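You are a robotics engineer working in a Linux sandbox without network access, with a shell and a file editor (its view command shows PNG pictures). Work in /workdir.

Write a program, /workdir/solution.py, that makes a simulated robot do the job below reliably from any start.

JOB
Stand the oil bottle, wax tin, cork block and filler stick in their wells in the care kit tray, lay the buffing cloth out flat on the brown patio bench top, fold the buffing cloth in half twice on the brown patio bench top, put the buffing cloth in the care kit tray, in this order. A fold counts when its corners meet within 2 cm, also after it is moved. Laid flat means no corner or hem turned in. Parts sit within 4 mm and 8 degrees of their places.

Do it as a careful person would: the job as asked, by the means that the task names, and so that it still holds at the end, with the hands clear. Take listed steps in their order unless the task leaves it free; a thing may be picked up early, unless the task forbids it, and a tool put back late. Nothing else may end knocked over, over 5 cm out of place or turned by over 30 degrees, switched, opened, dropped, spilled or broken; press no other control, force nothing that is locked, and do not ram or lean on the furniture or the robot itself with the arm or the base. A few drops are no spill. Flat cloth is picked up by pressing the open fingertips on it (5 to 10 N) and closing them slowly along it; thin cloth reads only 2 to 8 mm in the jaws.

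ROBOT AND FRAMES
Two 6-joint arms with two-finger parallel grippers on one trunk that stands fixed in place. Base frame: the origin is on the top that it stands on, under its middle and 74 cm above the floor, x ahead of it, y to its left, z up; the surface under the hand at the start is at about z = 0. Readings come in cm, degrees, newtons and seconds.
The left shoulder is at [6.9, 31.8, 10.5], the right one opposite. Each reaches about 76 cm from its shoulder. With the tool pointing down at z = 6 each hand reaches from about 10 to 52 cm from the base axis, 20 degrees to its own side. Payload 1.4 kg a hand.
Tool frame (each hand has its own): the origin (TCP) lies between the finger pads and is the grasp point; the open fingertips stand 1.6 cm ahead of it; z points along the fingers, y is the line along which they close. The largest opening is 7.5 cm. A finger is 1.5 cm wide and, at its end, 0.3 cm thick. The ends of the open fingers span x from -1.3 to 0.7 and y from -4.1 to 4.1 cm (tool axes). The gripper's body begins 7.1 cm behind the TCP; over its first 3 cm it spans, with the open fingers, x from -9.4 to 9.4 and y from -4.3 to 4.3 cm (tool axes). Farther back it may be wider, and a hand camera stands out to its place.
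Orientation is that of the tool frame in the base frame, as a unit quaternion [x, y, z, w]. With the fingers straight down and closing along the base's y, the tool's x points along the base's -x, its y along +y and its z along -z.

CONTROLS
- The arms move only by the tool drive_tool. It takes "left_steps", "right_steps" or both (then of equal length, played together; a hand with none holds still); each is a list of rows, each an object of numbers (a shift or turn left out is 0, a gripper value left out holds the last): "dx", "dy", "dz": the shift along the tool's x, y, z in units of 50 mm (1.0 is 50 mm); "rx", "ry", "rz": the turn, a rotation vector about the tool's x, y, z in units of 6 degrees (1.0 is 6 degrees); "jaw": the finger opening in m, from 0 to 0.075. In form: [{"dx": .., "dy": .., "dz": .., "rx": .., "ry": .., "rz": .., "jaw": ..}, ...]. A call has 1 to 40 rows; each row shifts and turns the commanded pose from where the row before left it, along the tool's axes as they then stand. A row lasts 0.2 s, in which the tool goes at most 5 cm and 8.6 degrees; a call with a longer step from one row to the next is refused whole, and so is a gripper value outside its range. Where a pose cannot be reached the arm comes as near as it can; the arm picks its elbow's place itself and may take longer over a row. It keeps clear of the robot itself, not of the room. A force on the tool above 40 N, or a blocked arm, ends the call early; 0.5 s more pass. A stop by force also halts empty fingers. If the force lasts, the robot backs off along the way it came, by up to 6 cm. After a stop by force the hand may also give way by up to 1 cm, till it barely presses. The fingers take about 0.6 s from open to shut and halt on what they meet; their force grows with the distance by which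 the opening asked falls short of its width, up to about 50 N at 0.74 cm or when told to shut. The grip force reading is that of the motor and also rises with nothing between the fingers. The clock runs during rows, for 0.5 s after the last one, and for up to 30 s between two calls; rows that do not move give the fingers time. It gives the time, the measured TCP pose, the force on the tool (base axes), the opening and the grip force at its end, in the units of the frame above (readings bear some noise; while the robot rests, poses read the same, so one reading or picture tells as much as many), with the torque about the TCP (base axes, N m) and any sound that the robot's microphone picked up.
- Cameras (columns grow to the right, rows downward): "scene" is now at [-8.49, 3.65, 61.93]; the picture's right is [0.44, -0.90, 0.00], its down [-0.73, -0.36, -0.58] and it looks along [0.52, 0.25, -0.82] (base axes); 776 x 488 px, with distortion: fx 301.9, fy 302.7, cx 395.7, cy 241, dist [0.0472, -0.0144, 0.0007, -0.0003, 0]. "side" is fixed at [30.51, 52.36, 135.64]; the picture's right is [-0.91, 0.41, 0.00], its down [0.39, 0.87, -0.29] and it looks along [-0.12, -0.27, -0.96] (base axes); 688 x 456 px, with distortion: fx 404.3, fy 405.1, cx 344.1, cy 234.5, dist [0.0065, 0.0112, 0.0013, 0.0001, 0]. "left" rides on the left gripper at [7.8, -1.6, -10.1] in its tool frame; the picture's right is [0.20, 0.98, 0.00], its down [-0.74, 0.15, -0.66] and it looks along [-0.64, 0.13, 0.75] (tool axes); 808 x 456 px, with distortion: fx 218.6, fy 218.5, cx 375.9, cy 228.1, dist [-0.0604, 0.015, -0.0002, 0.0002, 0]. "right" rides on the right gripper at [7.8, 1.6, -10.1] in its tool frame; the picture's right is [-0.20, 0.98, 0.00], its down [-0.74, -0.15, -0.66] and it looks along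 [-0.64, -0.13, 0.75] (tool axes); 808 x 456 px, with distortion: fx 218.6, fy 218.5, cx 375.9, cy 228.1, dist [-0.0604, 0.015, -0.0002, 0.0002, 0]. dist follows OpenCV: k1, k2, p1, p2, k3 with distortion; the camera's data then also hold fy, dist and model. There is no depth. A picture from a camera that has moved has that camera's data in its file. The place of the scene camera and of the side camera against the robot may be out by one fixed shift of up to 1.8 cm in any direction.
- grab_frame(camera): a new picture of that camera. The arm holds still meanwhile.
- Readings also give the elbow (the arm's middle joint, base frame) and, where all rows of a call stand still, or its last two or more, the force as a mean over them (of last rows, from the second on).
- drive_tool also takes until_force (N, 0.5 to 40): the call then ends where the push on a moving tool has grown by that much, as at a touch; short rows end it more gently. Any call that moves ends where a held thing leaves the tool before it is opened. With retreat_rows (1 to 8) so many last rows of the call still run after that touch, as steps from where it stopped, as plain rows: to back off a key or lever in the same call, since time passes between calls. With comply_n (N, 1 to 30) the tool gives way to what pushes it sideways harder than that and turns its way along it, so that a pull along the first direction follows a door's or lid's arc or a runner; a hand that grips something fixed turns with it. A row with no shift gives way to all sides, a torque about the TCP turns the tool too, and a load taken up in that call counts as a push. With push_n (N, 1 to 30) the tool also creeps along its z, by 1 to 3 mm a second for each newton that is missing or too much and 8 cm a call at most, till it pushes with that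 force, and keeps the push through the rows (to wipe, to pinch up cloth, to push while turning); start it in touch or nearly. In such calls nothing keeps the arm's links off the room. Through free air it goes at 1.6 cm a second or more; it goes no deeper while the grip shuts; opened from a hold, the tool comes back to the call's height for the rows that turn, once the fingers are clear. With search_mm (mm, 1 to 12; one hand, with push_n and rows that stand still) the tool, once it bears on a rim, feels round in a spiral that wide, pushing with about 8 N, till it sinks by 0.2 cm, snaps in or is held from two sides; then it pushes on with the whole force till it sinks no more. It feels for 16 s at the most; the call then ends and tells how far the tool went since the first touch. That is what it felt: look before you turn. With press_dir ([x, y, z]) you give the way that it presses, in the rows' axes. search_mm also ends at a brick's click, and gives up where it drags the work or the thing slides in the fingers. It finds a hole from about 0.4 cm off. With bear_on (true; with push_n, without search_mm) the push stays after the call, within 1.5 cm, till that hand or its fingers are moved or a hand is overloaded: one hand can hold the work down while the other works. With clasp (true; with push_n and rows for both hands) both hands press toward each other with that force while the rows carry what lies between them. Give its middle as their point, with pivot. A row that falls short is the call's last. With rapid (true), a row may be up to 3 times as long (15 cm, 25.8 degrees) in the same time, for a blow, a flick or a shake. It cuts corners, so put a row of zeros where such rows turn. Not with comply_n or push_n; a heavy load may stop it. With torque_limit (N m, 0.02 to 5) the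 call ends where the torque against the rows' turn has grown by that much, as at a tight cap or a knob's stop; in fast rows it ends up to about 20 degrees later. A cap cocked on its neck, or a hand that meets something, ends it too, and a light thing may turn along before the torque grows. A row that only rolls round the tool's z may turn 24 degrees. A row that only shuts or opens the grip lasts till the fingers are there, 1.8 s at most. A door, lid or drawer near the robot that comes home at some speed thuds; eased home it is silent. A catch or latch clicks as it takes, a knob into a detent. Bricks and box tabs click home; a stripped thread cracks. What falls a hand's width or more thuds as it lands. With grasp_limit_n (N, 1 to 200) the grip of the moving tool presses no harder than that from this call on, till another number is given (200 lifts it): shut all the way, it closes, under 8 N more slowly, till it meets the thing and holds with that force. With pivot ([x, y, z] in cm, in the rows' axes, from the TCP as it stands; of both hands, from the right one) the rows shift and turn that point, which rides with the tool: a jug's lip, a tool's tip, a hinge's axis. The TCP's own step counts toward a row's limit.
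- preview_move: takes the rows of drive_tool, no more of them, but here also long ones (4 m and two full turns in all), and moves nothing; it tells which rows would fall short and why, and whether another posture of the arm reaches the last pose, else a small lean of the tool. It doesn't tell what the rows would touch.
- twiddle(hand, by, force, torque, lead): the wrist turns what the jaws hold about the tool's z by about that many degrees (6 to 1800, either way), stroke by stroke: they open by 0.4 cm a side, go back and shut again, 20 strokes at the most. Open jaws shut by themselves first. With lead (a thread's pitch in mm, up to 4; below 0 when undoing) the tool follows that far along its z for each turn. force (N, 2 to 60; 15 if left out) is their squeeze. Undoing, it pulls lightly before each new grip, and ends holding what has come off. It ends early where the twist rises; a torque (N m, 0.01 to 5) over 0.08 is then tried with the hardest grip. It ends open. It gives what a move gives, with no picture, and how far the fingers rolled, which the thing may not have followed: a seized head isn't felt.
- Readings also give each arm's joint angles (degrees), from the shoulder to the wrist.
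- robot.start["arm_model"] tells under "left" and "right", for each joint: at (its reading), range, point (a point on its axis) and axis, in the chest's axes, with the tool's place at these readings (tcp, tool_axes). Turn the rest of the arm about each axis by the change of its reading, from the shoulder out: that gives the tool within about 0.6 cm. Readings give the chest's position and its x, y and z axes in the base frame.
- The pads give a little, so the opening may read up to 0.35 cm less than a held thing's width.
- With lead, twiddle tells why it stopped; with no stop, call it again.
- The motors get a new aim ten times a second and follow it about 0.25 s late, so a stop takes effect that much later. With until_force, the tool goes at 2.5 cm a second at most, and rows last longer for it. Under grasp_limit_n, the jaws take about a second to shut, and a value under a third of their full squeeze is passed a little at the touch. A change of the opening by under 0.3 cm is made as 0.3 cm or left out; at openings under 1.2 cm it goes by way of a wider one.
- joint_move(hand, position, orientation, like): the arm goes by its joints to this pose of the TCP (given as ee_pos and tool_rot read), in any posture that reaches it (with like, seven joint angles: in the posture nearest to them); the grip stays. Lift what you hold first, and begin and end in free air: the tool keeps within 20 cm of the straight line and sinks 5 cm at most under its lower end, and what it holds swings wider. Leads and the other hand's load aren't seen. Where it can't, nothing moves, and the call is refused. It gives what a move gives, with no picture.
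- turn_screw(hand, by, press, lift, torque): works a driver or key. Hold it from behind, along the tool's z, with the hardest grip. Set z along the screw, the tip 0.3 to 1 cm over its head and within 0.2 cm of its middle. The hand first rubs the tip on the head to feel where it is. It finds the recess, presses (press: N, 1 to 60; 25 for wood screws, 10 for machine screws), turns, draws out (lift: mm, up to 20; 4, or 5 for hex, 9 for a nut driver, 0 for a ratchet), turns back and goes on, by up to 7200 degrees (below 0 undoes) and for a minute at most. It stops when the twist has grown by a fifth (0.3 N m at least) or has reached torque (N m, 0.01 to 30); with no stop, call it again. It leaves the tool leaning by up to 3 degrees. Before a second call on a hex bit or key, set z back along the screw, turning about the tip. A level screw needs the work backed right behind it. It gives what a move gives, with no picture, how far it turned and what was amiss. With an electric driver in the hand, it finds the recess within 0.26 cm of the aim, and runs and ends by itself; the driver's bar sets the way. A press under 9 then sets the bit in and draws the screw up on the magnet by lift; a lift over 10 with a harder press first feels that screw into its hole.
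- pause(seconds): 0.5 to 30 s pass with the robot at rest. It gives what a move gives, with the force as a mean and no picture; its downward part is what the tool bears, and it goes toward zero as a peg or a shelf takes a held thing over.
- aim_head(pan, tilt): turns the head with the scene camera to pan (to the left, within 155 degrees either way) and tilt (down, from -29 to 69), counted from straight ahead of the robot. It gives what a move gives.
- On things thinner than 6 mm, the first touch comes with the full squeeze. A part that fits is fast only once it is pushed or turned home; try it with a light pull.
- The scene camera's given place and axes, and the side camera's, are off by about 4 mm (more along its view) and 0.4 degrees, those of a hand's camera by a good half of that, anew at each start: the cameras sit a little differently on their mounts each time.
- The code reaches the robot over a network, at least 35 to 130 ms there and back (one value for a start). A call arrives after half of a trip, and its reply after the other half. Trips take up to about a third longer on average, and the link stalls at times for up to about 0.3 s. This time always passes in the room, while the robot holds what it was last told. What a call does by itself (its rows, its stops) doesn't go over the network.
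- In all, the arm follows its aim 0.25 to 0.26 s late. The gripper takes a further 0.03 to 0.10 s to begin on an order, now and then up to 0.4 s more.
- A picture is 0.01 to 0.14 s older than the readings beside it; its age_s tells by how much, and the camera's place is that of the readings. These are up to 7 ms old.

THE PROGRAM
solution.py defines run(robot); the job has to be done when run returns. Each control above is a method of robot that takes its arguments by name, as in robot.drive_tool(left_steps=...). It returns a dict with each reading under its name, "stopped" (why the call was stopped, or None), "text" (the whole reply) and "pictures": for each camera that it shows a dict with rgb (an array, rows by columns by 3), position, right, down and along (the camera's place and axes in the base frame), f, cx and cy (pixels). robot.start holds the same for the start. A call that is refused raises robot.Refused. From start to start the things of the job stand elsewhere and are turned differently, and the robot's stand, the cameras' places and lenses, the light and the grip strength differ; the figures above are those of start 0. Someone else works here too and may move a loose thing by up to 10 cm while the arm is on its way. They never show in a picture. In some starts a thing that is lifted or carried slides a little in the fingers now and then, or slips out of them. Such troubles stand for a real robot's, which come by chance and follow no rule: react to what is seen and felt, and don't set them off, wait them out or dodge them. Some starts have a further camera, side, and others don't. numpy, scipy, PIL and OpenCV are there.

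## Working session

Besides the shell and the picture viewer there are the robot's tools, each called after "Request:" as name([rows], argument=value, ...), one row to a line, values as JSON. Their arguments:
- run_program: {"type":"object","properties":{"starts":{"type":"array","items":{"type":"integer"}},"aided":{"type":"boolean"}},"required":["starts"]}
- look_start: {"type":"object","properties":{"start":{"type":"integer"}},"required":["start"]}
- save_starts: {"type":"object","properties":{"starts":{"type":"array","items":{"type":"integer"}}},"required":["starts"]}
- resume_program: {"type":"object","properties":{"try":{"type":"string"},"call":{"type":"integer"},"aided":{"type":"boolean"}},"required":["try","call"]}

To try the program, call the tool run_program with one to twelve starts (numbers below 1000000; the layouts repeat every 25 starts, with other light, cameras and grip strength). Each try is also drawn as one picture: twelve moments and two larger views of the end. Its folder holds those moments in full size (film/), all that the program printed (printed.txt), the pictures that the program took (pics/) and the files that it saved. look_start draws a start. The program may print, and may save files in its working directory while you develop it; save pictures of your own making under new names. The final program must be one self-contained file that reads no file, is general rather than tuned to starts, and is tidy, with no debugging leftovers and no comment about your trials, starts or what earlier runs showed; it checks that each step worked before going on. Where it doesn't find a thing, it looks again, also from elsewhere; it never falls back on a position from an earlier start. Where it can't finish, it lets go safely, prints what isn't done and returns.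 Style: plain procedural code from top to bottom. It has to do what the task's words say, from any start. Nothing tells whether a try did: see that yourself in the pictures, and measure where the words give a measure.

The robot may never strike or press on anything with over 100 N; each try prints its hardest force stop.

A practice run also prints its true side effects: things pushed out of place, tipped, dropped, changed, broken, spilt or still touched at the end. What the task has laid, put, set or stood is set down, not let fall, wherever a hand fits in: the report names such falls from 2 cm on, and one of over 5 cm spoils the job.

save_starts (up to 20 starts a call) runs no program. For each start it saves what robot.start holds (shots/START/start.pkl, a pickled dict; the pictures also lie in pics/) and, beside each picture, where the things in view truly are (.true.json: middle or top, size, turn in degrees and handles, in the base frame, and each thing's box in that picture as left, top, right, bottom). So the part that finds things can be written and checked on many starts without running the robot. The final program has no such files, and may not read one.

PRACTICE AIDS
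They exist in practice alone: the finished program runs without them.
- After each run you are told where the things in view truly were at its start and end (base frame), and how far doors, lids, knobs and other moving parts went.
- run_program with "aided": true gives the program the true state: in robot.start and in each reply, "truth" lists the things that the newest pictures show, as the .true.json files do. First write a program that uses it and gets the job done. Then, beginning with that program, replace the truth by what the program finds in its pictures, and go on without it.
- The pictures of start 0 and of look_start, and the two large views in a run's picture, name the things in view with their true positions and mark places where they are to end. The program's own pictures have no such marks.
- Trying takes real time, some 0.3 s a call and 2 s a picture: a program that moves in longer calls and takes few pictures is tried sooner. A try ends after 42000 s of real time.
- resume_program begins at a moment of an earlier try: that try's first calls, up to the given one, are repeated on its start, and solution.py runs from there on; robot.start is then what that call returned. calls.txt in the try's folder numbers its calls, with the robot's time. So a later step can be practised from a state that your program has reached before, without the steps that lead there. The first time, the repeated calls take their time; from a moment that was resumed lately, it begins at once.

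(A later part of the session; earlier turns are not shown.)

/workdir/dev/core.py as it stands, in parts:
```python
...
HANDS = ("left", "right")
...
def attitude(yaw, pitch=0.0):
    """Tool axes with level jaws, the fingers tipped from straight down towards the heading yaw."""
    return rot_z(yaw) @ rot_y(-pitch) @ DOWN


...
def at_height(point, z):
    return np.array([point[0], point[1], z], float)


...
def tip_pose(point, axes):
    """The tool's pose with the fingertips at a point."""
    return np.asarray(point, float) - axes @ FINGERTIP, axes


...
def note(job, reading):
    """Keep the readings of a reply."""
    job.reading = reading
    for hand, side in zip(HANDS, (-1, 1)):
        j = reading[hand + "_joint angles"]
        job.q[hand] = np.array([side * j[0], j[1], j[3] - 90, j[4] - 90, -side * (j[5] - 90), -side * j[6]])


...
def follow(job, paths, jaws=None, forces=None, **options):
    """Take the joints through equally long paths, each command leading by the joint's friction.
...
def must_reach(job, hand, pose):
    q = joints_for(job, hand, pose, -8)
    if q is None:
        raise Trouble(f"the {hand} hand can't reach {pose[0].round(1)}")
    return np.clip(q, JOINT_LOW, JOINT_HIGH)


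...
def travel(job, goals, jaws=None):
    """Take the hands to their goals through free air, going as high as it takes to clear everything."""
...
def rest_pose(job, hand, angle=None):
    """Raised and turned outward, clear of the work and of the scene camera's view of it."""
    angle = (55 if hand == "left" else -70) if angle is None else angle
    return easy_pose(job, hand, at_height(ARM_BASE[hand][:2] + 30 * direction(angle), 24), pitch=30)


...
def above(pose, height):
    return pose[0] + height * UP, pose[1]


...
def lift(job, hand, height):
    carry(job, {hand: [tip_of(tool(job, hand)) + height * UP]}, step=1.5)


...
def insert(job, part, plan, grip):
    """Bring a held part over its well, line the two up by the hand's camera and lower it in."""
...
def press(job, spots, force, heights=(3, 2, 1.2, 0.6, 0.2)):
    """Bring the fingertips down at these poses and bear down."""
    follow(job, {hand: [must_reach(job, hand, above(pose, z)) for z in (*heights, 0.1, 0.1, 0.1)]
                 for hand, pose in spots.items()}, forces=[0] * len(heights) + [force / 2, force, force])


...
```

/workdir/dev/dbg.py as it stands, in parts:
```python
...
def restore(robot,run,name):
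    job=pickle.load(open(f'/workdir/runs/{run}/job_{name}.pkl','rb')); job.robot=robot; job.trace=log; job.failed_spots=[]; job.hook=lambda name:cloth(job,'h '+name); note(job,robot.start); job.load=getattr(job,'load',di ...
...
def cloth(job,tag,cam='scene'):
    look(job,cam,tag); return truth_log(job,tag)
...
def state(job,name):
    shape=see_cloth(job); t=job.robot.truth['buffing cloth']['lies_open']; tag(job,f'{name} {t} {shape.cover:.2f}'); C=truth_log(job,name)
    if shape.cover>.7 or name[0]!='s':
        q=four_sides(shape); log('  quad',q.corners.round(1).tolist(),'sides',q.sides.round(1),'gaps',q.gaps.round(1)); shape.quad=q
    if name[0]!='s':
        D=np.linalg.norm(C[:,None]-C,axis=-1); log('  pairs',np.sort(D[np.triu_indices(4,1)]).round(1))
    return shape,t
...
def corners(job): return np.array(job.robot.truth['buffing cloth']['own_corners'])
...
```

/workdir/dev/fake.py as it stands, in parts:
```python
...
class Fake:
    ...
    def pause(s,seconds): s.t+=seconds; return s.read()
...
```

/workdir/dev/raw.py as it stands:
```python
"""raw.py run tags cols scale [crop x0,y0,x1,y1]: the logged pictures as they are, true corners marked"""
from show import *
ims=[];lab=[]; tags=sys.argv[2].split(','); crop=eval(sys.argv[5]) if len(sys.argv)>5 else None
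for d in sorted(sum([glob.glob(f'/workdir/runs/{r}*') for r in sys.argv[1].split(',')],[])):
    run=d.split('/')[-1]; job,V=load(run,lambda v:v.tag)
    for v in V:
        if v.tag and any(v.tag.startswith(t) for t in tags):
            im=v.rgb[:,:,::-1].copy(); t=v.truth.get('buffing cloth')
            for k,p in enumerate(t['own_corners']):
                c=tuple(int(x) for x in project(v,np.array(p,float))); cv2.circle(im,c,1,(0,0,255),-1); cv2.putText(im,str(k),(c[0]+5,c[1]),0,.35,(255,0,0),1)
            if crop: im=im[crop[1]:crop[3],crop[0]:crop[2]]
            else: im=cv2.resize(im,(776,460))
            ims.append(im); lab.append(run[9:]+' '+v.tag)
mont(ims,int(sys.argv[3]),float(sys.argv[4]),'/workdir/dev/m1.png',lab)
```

View /workdir/dev/m1.png

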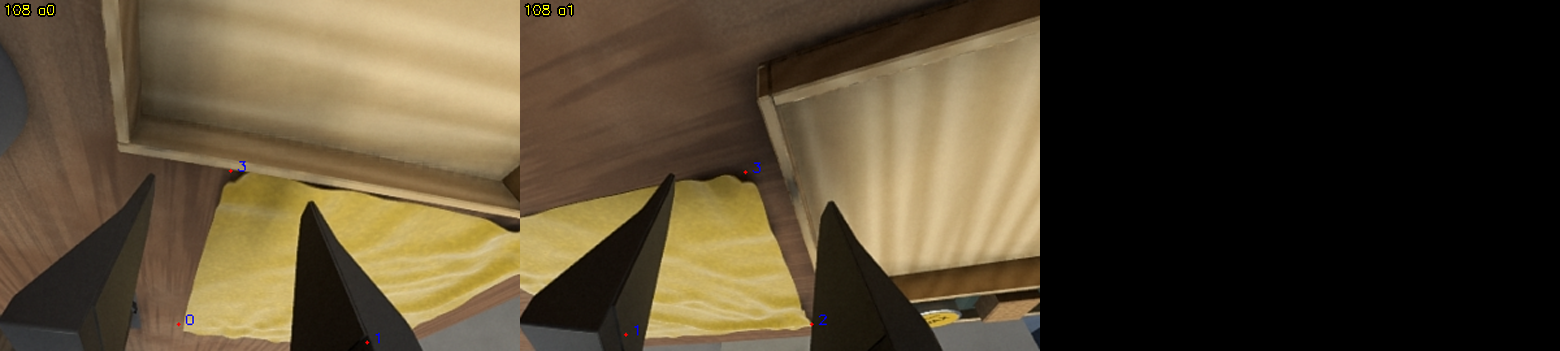

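```bash
cd /workdir; cat > solution.py <<'E'
import sys; sys.path.insert(0,'/workdir/dev')
from dbg import *
@guarded
def run(robot,box):
    job=restore(robot,'042_start108','parts'); box.append(job)
    travel(job,{h:above(rest_pose(job,h),1) for h in HANDS})
    shape,t=state(job,'s5'); C=corners(job); p=C[3][:2].copy()
    def peek(tag): 
        travel(job,{'left':tip_pose(at_height(p+(4,-4.5),2),attitude(-45,10))},{'left':7.5}); note(job,job.robot.pause(seconds=.5)); cloth(job,tag,'left')
    peek('a0')
    for k,wait in enumerate((0.5,5,25)):
        spot=tip_pose(at_height(p+(1.2,-1.2),0),attitude(-45,0))
        travel(job,{'left':above(spot,4)},{'left':0})
        press(job,{'left':spot},4.0); 
        follow(job,{'left':[must_reach(job,'left',(spot[0]+s*np.array([-1,1,0])+(0,0,.1),spot[1])) for s in (.4,.8,1.2)]},forces=[4]*3) if k==2 else None
        cloth(job,f'p{k}','left'); note(job,job.robot.pause(seconds=wait))
        lift(job,'left',5); cloth(job,f'u{k}','left'); note(job,job.robot.pause(seconds=3)); cloth(job,f'w{k}','left')
        p=p-(.5,-.5)
    peek('b0')
E
```

```text
(no output)
```

Request:
resume_program(try="042_start108", call=249, aided=true)

```text
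start 108: the program ran to its end; ended at 579 s after 33 calls; force stops 0; side effects: none; picture: runs/047_start108/film.png
truly, at the start (base frame, cm): worktop oil bottle middle [42.6, 29.3, 5.2], turned 31.0 degrees; wax tin middle [42.1, -13.8, 1.9], turned 126.0 degrees; cork block middle [50.9, 5.6, 1.9], turned 99.0 degrees; filler stick middle [49.2, 17.9, 3.4], turned 178.0 degrees; buffing cloth middle [1.6, 58.6, 2.2], its own corners [[14.3, 62.4, 0.4], [2.4, 64.9, 0.1], [-9.1, 63.7, 0.1], [-3.6, 49.6, 0.1]], 21% lying open; brown patio bench top top [22.0, -20.0, 0.0], turned -90.0 degrees; care kit tray top [23.6, 12.0, 0.6], turned -90.0 degrees; care kit tray middle [27.5, 12.0, 1.8], turned 90.0 degrees
truly, at the end (base frame, cm): worktop oil bottle middle [39.5, 3.4, 5.8], turned -77.0 degrees; wax tin middle [39.6, 9.8, 2.5], turned 128.0 degrees; cork block middle [39.6, 17.0, 2.5], turned -90.0 degrees; filler stick middle [39.7, 21.9, 4.0], turned -169.0 degrees; buffing cloth middle [33.5, -21.3, 0.2], its own corners [[16.0, -38.4, 0.1], [50.4, -39.3, 0.1], [51.1, -4.5, 0.1], [16.8, -3.1, 0.8]], 96% lying open; brown patio bench top top [22.0, -20.0, 0.0], turned -90.0 degrees; care kit tray top [23.5, 12.0, 0.6], turned -90.0 degrees; care kit tray middle [27.5, 12.0, 1.8], turned 90.0 degrees; care kit carton middle [-0.5, -66.0, 5.5], turned 96.0 degrees
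```

```bash
cd /workdir; cat runs/047_start108/log.txt | cut -c1-220; cd dev; python3 raw.py 047 a,p,u0,b 3 2 270,110,520,290
```

```text
CLOTH s5  [[16.2, -38.6, 0.1], [50.4, -39.3, 0.1], [51.1, -4.5, 0.2], [17.7, -4.0, 1.0]] 0.94 t 506.1 calls 2
  quad [[51.0, -4.599999904632568], [17.399999618530273, -3.5], [16.700000762939453, -38.599998474121094], [51.0, -38.599998474121094]] sides [33.6 35.1 34.3 34. ] gaps [0.  1.3 0.6 1.3]
CLOTH a0  [[16.2, -38.6, 0.1], [50.4, -39.3, 0.1], [51.1, -4.5, 0.2], [17.7, -4.0, 1.0]] 0.94 t 514.5 calls 5
  press 4.0 [-0.   0.2 -0. ]
CLOTH p0  [[16.2, -38.6, 0.1], [50.4, -39.3, 0.1], [51.1, -4.5, 0.2], [17.7, -4.1, 0.9]] 0.94 t 518.3 calls 8
CLOTH u0  [[16.2, -38.6, 0.1], [50.4, -39.3, 0.1], [51.1, -4.5, 0.2], [17.7, -4.0, 1.0]] 0.94 t 521.4 calls 11
CLOTH w0  [[16.2, -38.6, 0.1], [50.4, -39.3, 0.1], [51.1, -4.5, 0.2], [17.7, -4.0, 1.0]] 0.94 t 525.1 calls 13
  press 4.0 [-0.   0.1 -0. ]
CLOTH p1  [[16.2, -38.6, 0.1], [50.4, -39.3, 0.1], [51.1, -4.5, 0.2], [17.5, -3.9, 0.0]] 0.94 t 528.5 calls 16
CLOTH u1  [[16.2, -38.6, 0.1], [50.4, -39.3, 0.1], [51.1, -4.5, 0.2], [17.5, -3.8, 0.7]] 0.94 t 536.1 calls 19
CLOTH w1  [[16.2, -38.6, 0.1], [50.4, -39.3, 0.1], [51.1, -4.5, 0.2], [17.5, -3.8, 0.7]] 0.94 t 540.0 calls 21
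  press 4.0 [ 0.1  0.1 -0.1]
CLOTH p2  [[16.0, -38.4, 0.1], [50.4, -39.3, 0.1], [51.1, -4.5, 0.1], [16.7, -2.9, 0.0]] 0.96 t 544.6 calls 25
CLOTH u2  [[16.0, -38.4, 0.1], [50.4, -39.3, 0.1], [51.1, -4.5, 0.1], [16.8, -3.1, 0.8]] 0.96 t 572.1 calls 28
CLOTH w2  [[16.0, -38.4, 0.1], [50.4, -39.3, 0.1], [51.1, -4.5, 0.1], [16.8, -3.1, 0.8]] 0.96 t 575.9 calls 30
CLOTH b0  [[16.0, -38.4, 0.1], [50.4, -39.3, 0.1], [51.1, -4.5, 0.1], [16.8, -3.1, 0.8]] 0.96 t 579.2 calls 33
```

View /workdir/dev/m1.png

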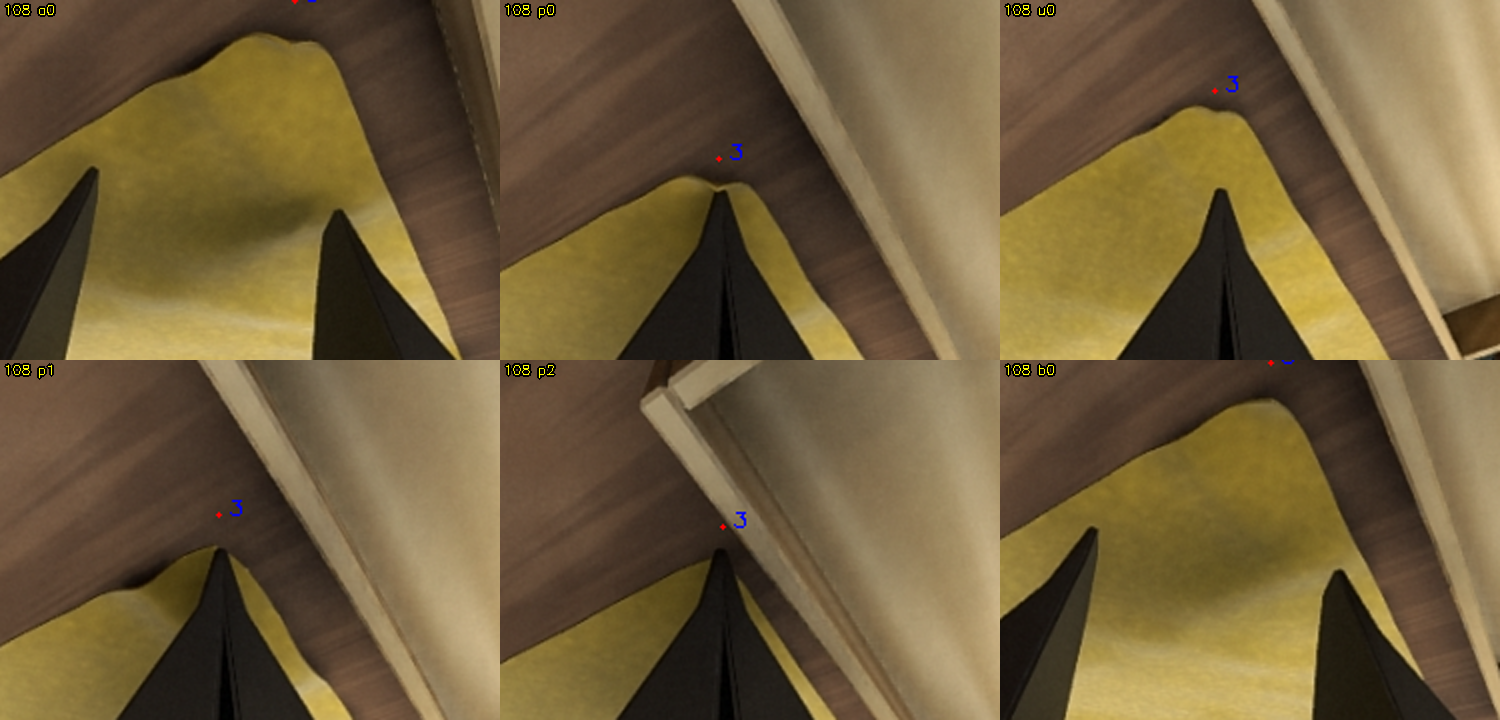

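```bash
cd /workdir
for r in 021 024 025 026; do echo == $r; grep -h CLOTH runs/${r}_*/log.txt | cut -c1-150; done; sed -n 1,60p runs/026_*/solution.py | cut -c1-220; ls runs/024_*/ runs/026_*/
```

```text
== 021
CLOTH   [[59.8, -2.6, 0.1], [56.4, -32.3, 0.2], [24.3, -34.0, 0.1], [25.2, 0.9, 1.2]] 0.87 w 4.54 4.54 tips [36.4 29.8 24.7] [ 16.5 -58.8  22.4] t 211
CLOTH up  [[46.5, -1.2, 4.3], [46.0, -36.4, 5.8], [43.5, -36.4, 4.6], [40.8, -3.5, 5.1]] 0.14 w 0.26 0.21 tips [45.7 -3.2 20.4] [ 45.8 -33.3  20.5] t 
CLOTH up  [[46.6, -1.2, 4.3], [46.1, -36.4, 5.8], [43.5, -36.4, 4.7], [41.0, -3.7, 5.0]] 0.14 w 0.26 0.21 tips [45.7 -3.2 20.4] [ 45.8 -33.3  20.5] t 
CLOTH laid  [[39.3, 0.0, 0.1], [39.4, -34.6, 1.0], [37.7, -34.4, 0.1], [36.6, -2.3, 0.1]] 0.46 w 0.26 0.21 tips [24.  -3.   2.1] [ 24.2 -33.2   2.6] t
CLOTH flat  [[39.3, 0.0, 0.1], [39.4, -34.6, 0.9], [37.7, -34.4, 0.1], [36.6, -2.3, 0.1]] 0.48 w 4.51 4.49 tips [36.5 29.8 24.3] [ 16.5 -58.7  22.1] t
CLOTH flat  [[39.3, 0.0, 0.1], [39.4, -34.6, 0.9], [37.7, -34.4, 0.1], [36.6, -2.3, 0.1]] 0.48 w 4.51 4.49 tips [36.5 29.8 24.3] [ 16.5 -58.7  22.1] t
== 024
CLOTH   [[39.0, -0.7, 0.1], [38.3, -35.5, 1.2], [37.9, -34.5, 0.6], [36.9, -2.9, 0.1]] 0.45 w 4.51 0.33 tips [36.5 29.9 24.5] [ 31.  -32.7  -0.2] t 25
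CLOTH up  [[38.9, -0.9, 0.1], [38.6, -34.0, 9.6], [38.0, -32.3, 8.3], [37.0, -3.1, 0.1]] 0.43 w 4.51 0.32 tips [36.5 29.9 24.5] [ 31.  -31.6   7. ] t 
CLOTH   [[39.8, -3.2, 0.1], [39.2, -38.1, 0.4], [38.3, -37.4, 0.1], [37.8, -5.3, 0.1]] 0.48 w 4.51 4.49 tips [36.5 29.9 24.6] [ 31.3 -35.7   7.6] t 26
CLOTH   [[41.4, -4.1, 0.1], [39.6, -37.8, 0.4], [38.3, -37.4, 0.2], [39.1, -6.2, 0.1]] 0.45 w 4.51 0.26 tips [36.5 30.  24.7] [ 36.3 -17.7  -0. ] t 27
CLOTH up  [[41.6, -10.1, 0.1], [40.9, -36.4, 0.7], [38.5, -37.2, 0.3], [39.2, -6.0, 0.1]] 0.41 w 4.51 0.24 tips [36.5 30.  24.8] [ 35.4 -17.8   6.8] t
CLOTH   [[43.2, -6.1, 0.1], [40.4, -37.4, 0.3], [38.4, -37.3, 0.1], [39.4, -5.7, 0.1]] 0.43 w 4.51 4.42 tips [36.5 30.  24.8] [ 39.7 -17.7   7.2] t 28
CLOTH   [[42.9, -5.3, 0.5], [40.5, -37.3, 0.3], [38.4, -37.2, 0.2], [39.2, -5.7, 0.1]] 0.45 w 4.51 0.0 tips [36.5 30.  24.8] [ 24.9 -17.6  -0.2] t 295
CLOTH up  [[42.9, -5.3, 0.5], [40.5, -37.3, 0.3], [38.4, -37.2, 0.2], [39.2, -5.7, 0.1]] 0.45 w 4.51 0.0 tips [36.5 30.  24.9] [ 25.9 -17.6   7. ] t 2
CLOTH   [[42.9, -5.3, 0.5], [40.5, -37.3, 0.3], [38.4, -37.2, 0.2], [39.2, -5.7, 0.1]] 0.45 w 4.51 4.53 tips [36.5 30.  24.9] [ 22.2 -17.5   7.7] t 30
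CLOTH flat  [[42.9, -5.3, 0.5], [40.5, -37.3, 0.3], [38.4, -37.2, 0.2], [39.2, -5.7, 0.1]] 0.45 w 4.51 4.53 tips [36.7 29.9 24.5] [ 16.5 -58.9  22.1] 
== 025
CLOTH   [[39.2, -1.0, 0.1], [37.6, -35.9, 1.7], [36.8, -35.4, 0.1], [37.0, -3.1, 0.1]] 0.46 w 4.51 0.23 tips [36.5 29.9 24.5] [ 31.4 -33.2  -0.2] t 25
CLOTH up  [[39.2, -1.0, 0.1], [34.5, -19.1, 18.2], [40.1, -22.2, 2.6], [37.0, -3.1, 0.1]] 0.33 w 4.51 0.23 tips [36.5 29.9 24.5] [ 30.9 -16.9  14.4] t
CLOTH up  [[39.2, -0.8, 0.1], [33.9, -2.2, 7.0], [40.4, -18.0, 1.6], [37.1, -3.0, 0.1]] 0.27 w 4.51 0.21 tips [36.5 29.9 24.6] [30.4 -2.3  2.8] t 266.
CLOTH flat  [[39.3, -0.7, 0.1], [37.0, 2.0, 0.4], [40.4, -18.0, 1.6], [37.3, -2.9, 0.1]] 0.28 w 4.51 3.01 tips [36.7 29.9 24.3] [ 16.6 -58.8  22.8] t 
== 026
CLOTH   [[36.6, 0.0, 0.1], [37.5, -34.2, 1.1], [35.8, -33.9, 0.1], [35.4, -2.1, 0.1]] 0.43 w 4.51 0.34 tips [36.5 29.9 24.5] [ 24.  -17.7  -0.2] t 258
CLOTH up  [[36.1, -0.5, 0.1], [37.2, -33.6, 1.0], [35.3, -33.4, 0.1], [34.9, -2.4, 0.1]] 0.41 w 4.51 0.27 tips [36.5 29.9 24.5] [ 24.1 -17.6   3.9] t 
CLOTH ridge  [[36.1, -0.2, 0.1], [37.0, -33.6, 1.1], [35.3, -33.5, 0.1], [34.9, -2.3, 0.1]] 0.42 w 4.51 5.98 tips [36.5 29.9 24.5] [ 24.2 -17.6   7.9]
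CLOTH   [[37.1, -3.9, 0.7], [36.5, -31.6, 1.0], [35.2, -31.4, 0.1], [35.1, -4.7, 0.1]] 0.35 w 4.51 0.32 tips [36.5 30.  24.6] [ 30.6 -17.7  -0.2] t 27
CLOTH   [[38.5, -5.8, 0.3], [37.0, -29.6, 1.2], [35.5, -29.6, 0.1], [36.4, -6.7, 0.1]] 0.3 w 4.51 0.32 tips [36.5 30.  24.7] [ 30.6 -17.5   6. ] t 274
CLOTH up  [[44.8, -10.3, 11.8], [40.0, -16.2, 7.9], [40.0, -15.0, 6.9], [42.2, -13.7, 11.3]] 0.1 w 4.51 0.32 tips [36.5 30.  24.7] [ 33.7 -12.   20.7]
CLOTH   [[43.2, -29.7, 0.8], [40.8, -30.5, 0.1], [41.5, -28.1, 0.1], [42.1, -30.0, 0.1]] 0.22 w 4.51 0.32 tips [36.5 30.  24.8] [ 34.2 -41.9   2.5] t 
CLOTH flat  [[43.3, -29.4, 0.8], [40.8, -30.5, 0.1], [41.5, -28.0, 0.1], [42.1, -30.0, 0.1]] 0.26 w 4.51 4.46 tips [36.8 29.9 24.3] [ 16.3 -58.8  22.3
CLOTH flat  [[43.3, -29.4, 0.8], [40.8, -30.5, 0.1], [41.5, -28.0, 0.1], [42.1, -30.0, 0.1]] 0.26 w 4.51 4.46 tips [36.8 29.9 24.3] [ 16.3 -58.8  22.3
import sys; sys.path.insert(0,'/workdir/dev')
from dbg import *
def run(robot):
    job=restore(Spy(robot),'021_start46','half')
    try:
        h='right'; D=attitude(0,5)
        grab(job,{h:tip_pose((24.0,-17.6,0),D)},6,8); cloth(job,'')
        tips(job,{h:[(24,-17.6,4)]},1.5,D); cloth(job,'up','scene'); look(job,h,'held')
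        tips(job,{h:[(24,-17.6,1)]},1.5,D)
        release(job,[h],6,7); cloth(job,'ridge','scene'); look(job,h,'left')
        grab(job,{h:tip_pose((30.5,-17.6,0),D)},6,6); cloth(job,'')
        tips(job,{h:[(30.5,-17.6,6)]},2,D); look(job,h,'held'); cloth(job,'')
        tips(job,{h:[(32,-17.6,14),(34,-12,21)]},2,D); cloth(job,'up','scene'); keep(job,'up')
        look(job,h,'held')
        tips(job,{h:[(34,-13,17.5),(34,-26,13.5),(34,-36,7),(34,-42,2.5)]},2,D); cloth(job,'')
        look(job,h,'held')
        release(job,[h])
        park(job); cloth(job,'flat'); cloth(job,'flat','scene'); keep(job,'quarter')
    except Trouble as e: log('TROUBLE',e)
    finally: dump(job)
runs/024_start46/:
calls.txt
film
film.png
log.txt
pics
printed.txt
solution.py
views.pkl

runs/026_start46/:
calls.txt
film
film.png
job_quarter.pkl
job_up.pkl
log.txt
pics
printed.txt
solution.py
views.pkl
```

```bash
cd /workdir; ls dev dev/src; wc -l dev/src/*.py
```

```text
dev:
__pycache__
build.py
core.py
data.py
dbg.py
e50.py
e51.py
ed.py
fake.py
kin0.py
lib0.py
list.py
m1.png
m2.png
mont.py
raw.py
show.py
showp.py
src
t1.py
t10.py
t11.pkl
t11.py
t12.py
t13.py
t14.py
t15.py
t16.py
t17.py
t18.py
t19.py
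t2.pkl
t2.py
t20.py
t21.py
t22.py
t23.py
t24.py
t25.py
t26.py
t27.py
t28.py
t29.py
t3.py
t30.py
t31.py
t32.py
t33.py
t34.py
t35.py
t36.py
t37.py
t4.py
t40.py
t41.py
t5.py
t6.py
t7.py
t8.py
t9.py
tray0.py
truth.py
vis0.py

dev/src:
00_head.py
10_geometry.py
20_hand.py
30_tray.py
40_motion.py
50_looking.py
60_part_sight.py
62_parts.py
64_stand.py
70_cloth.py
72_pinch.py
74_flatten.py
76_fold.py
   65 dev/src/00_head.py
  247 dev/src/10_geometry.py
   76 dev/src/20_hand.py
  157 dev/src/30_tray.py
  249 dev/src/40_motion.py
  114 dev/src/50_looking.py
  172 dev/src/60_part_sight.py
   90 dev/src/62_parts.py
  220 dev/src/64_stand.py
   96 dev/src/70_cloth.py
  140 dev/src/72_pinch.py
  129 dev/src/74_flatten.py
   61 dev/src/76_fold.py
 1816 total
```

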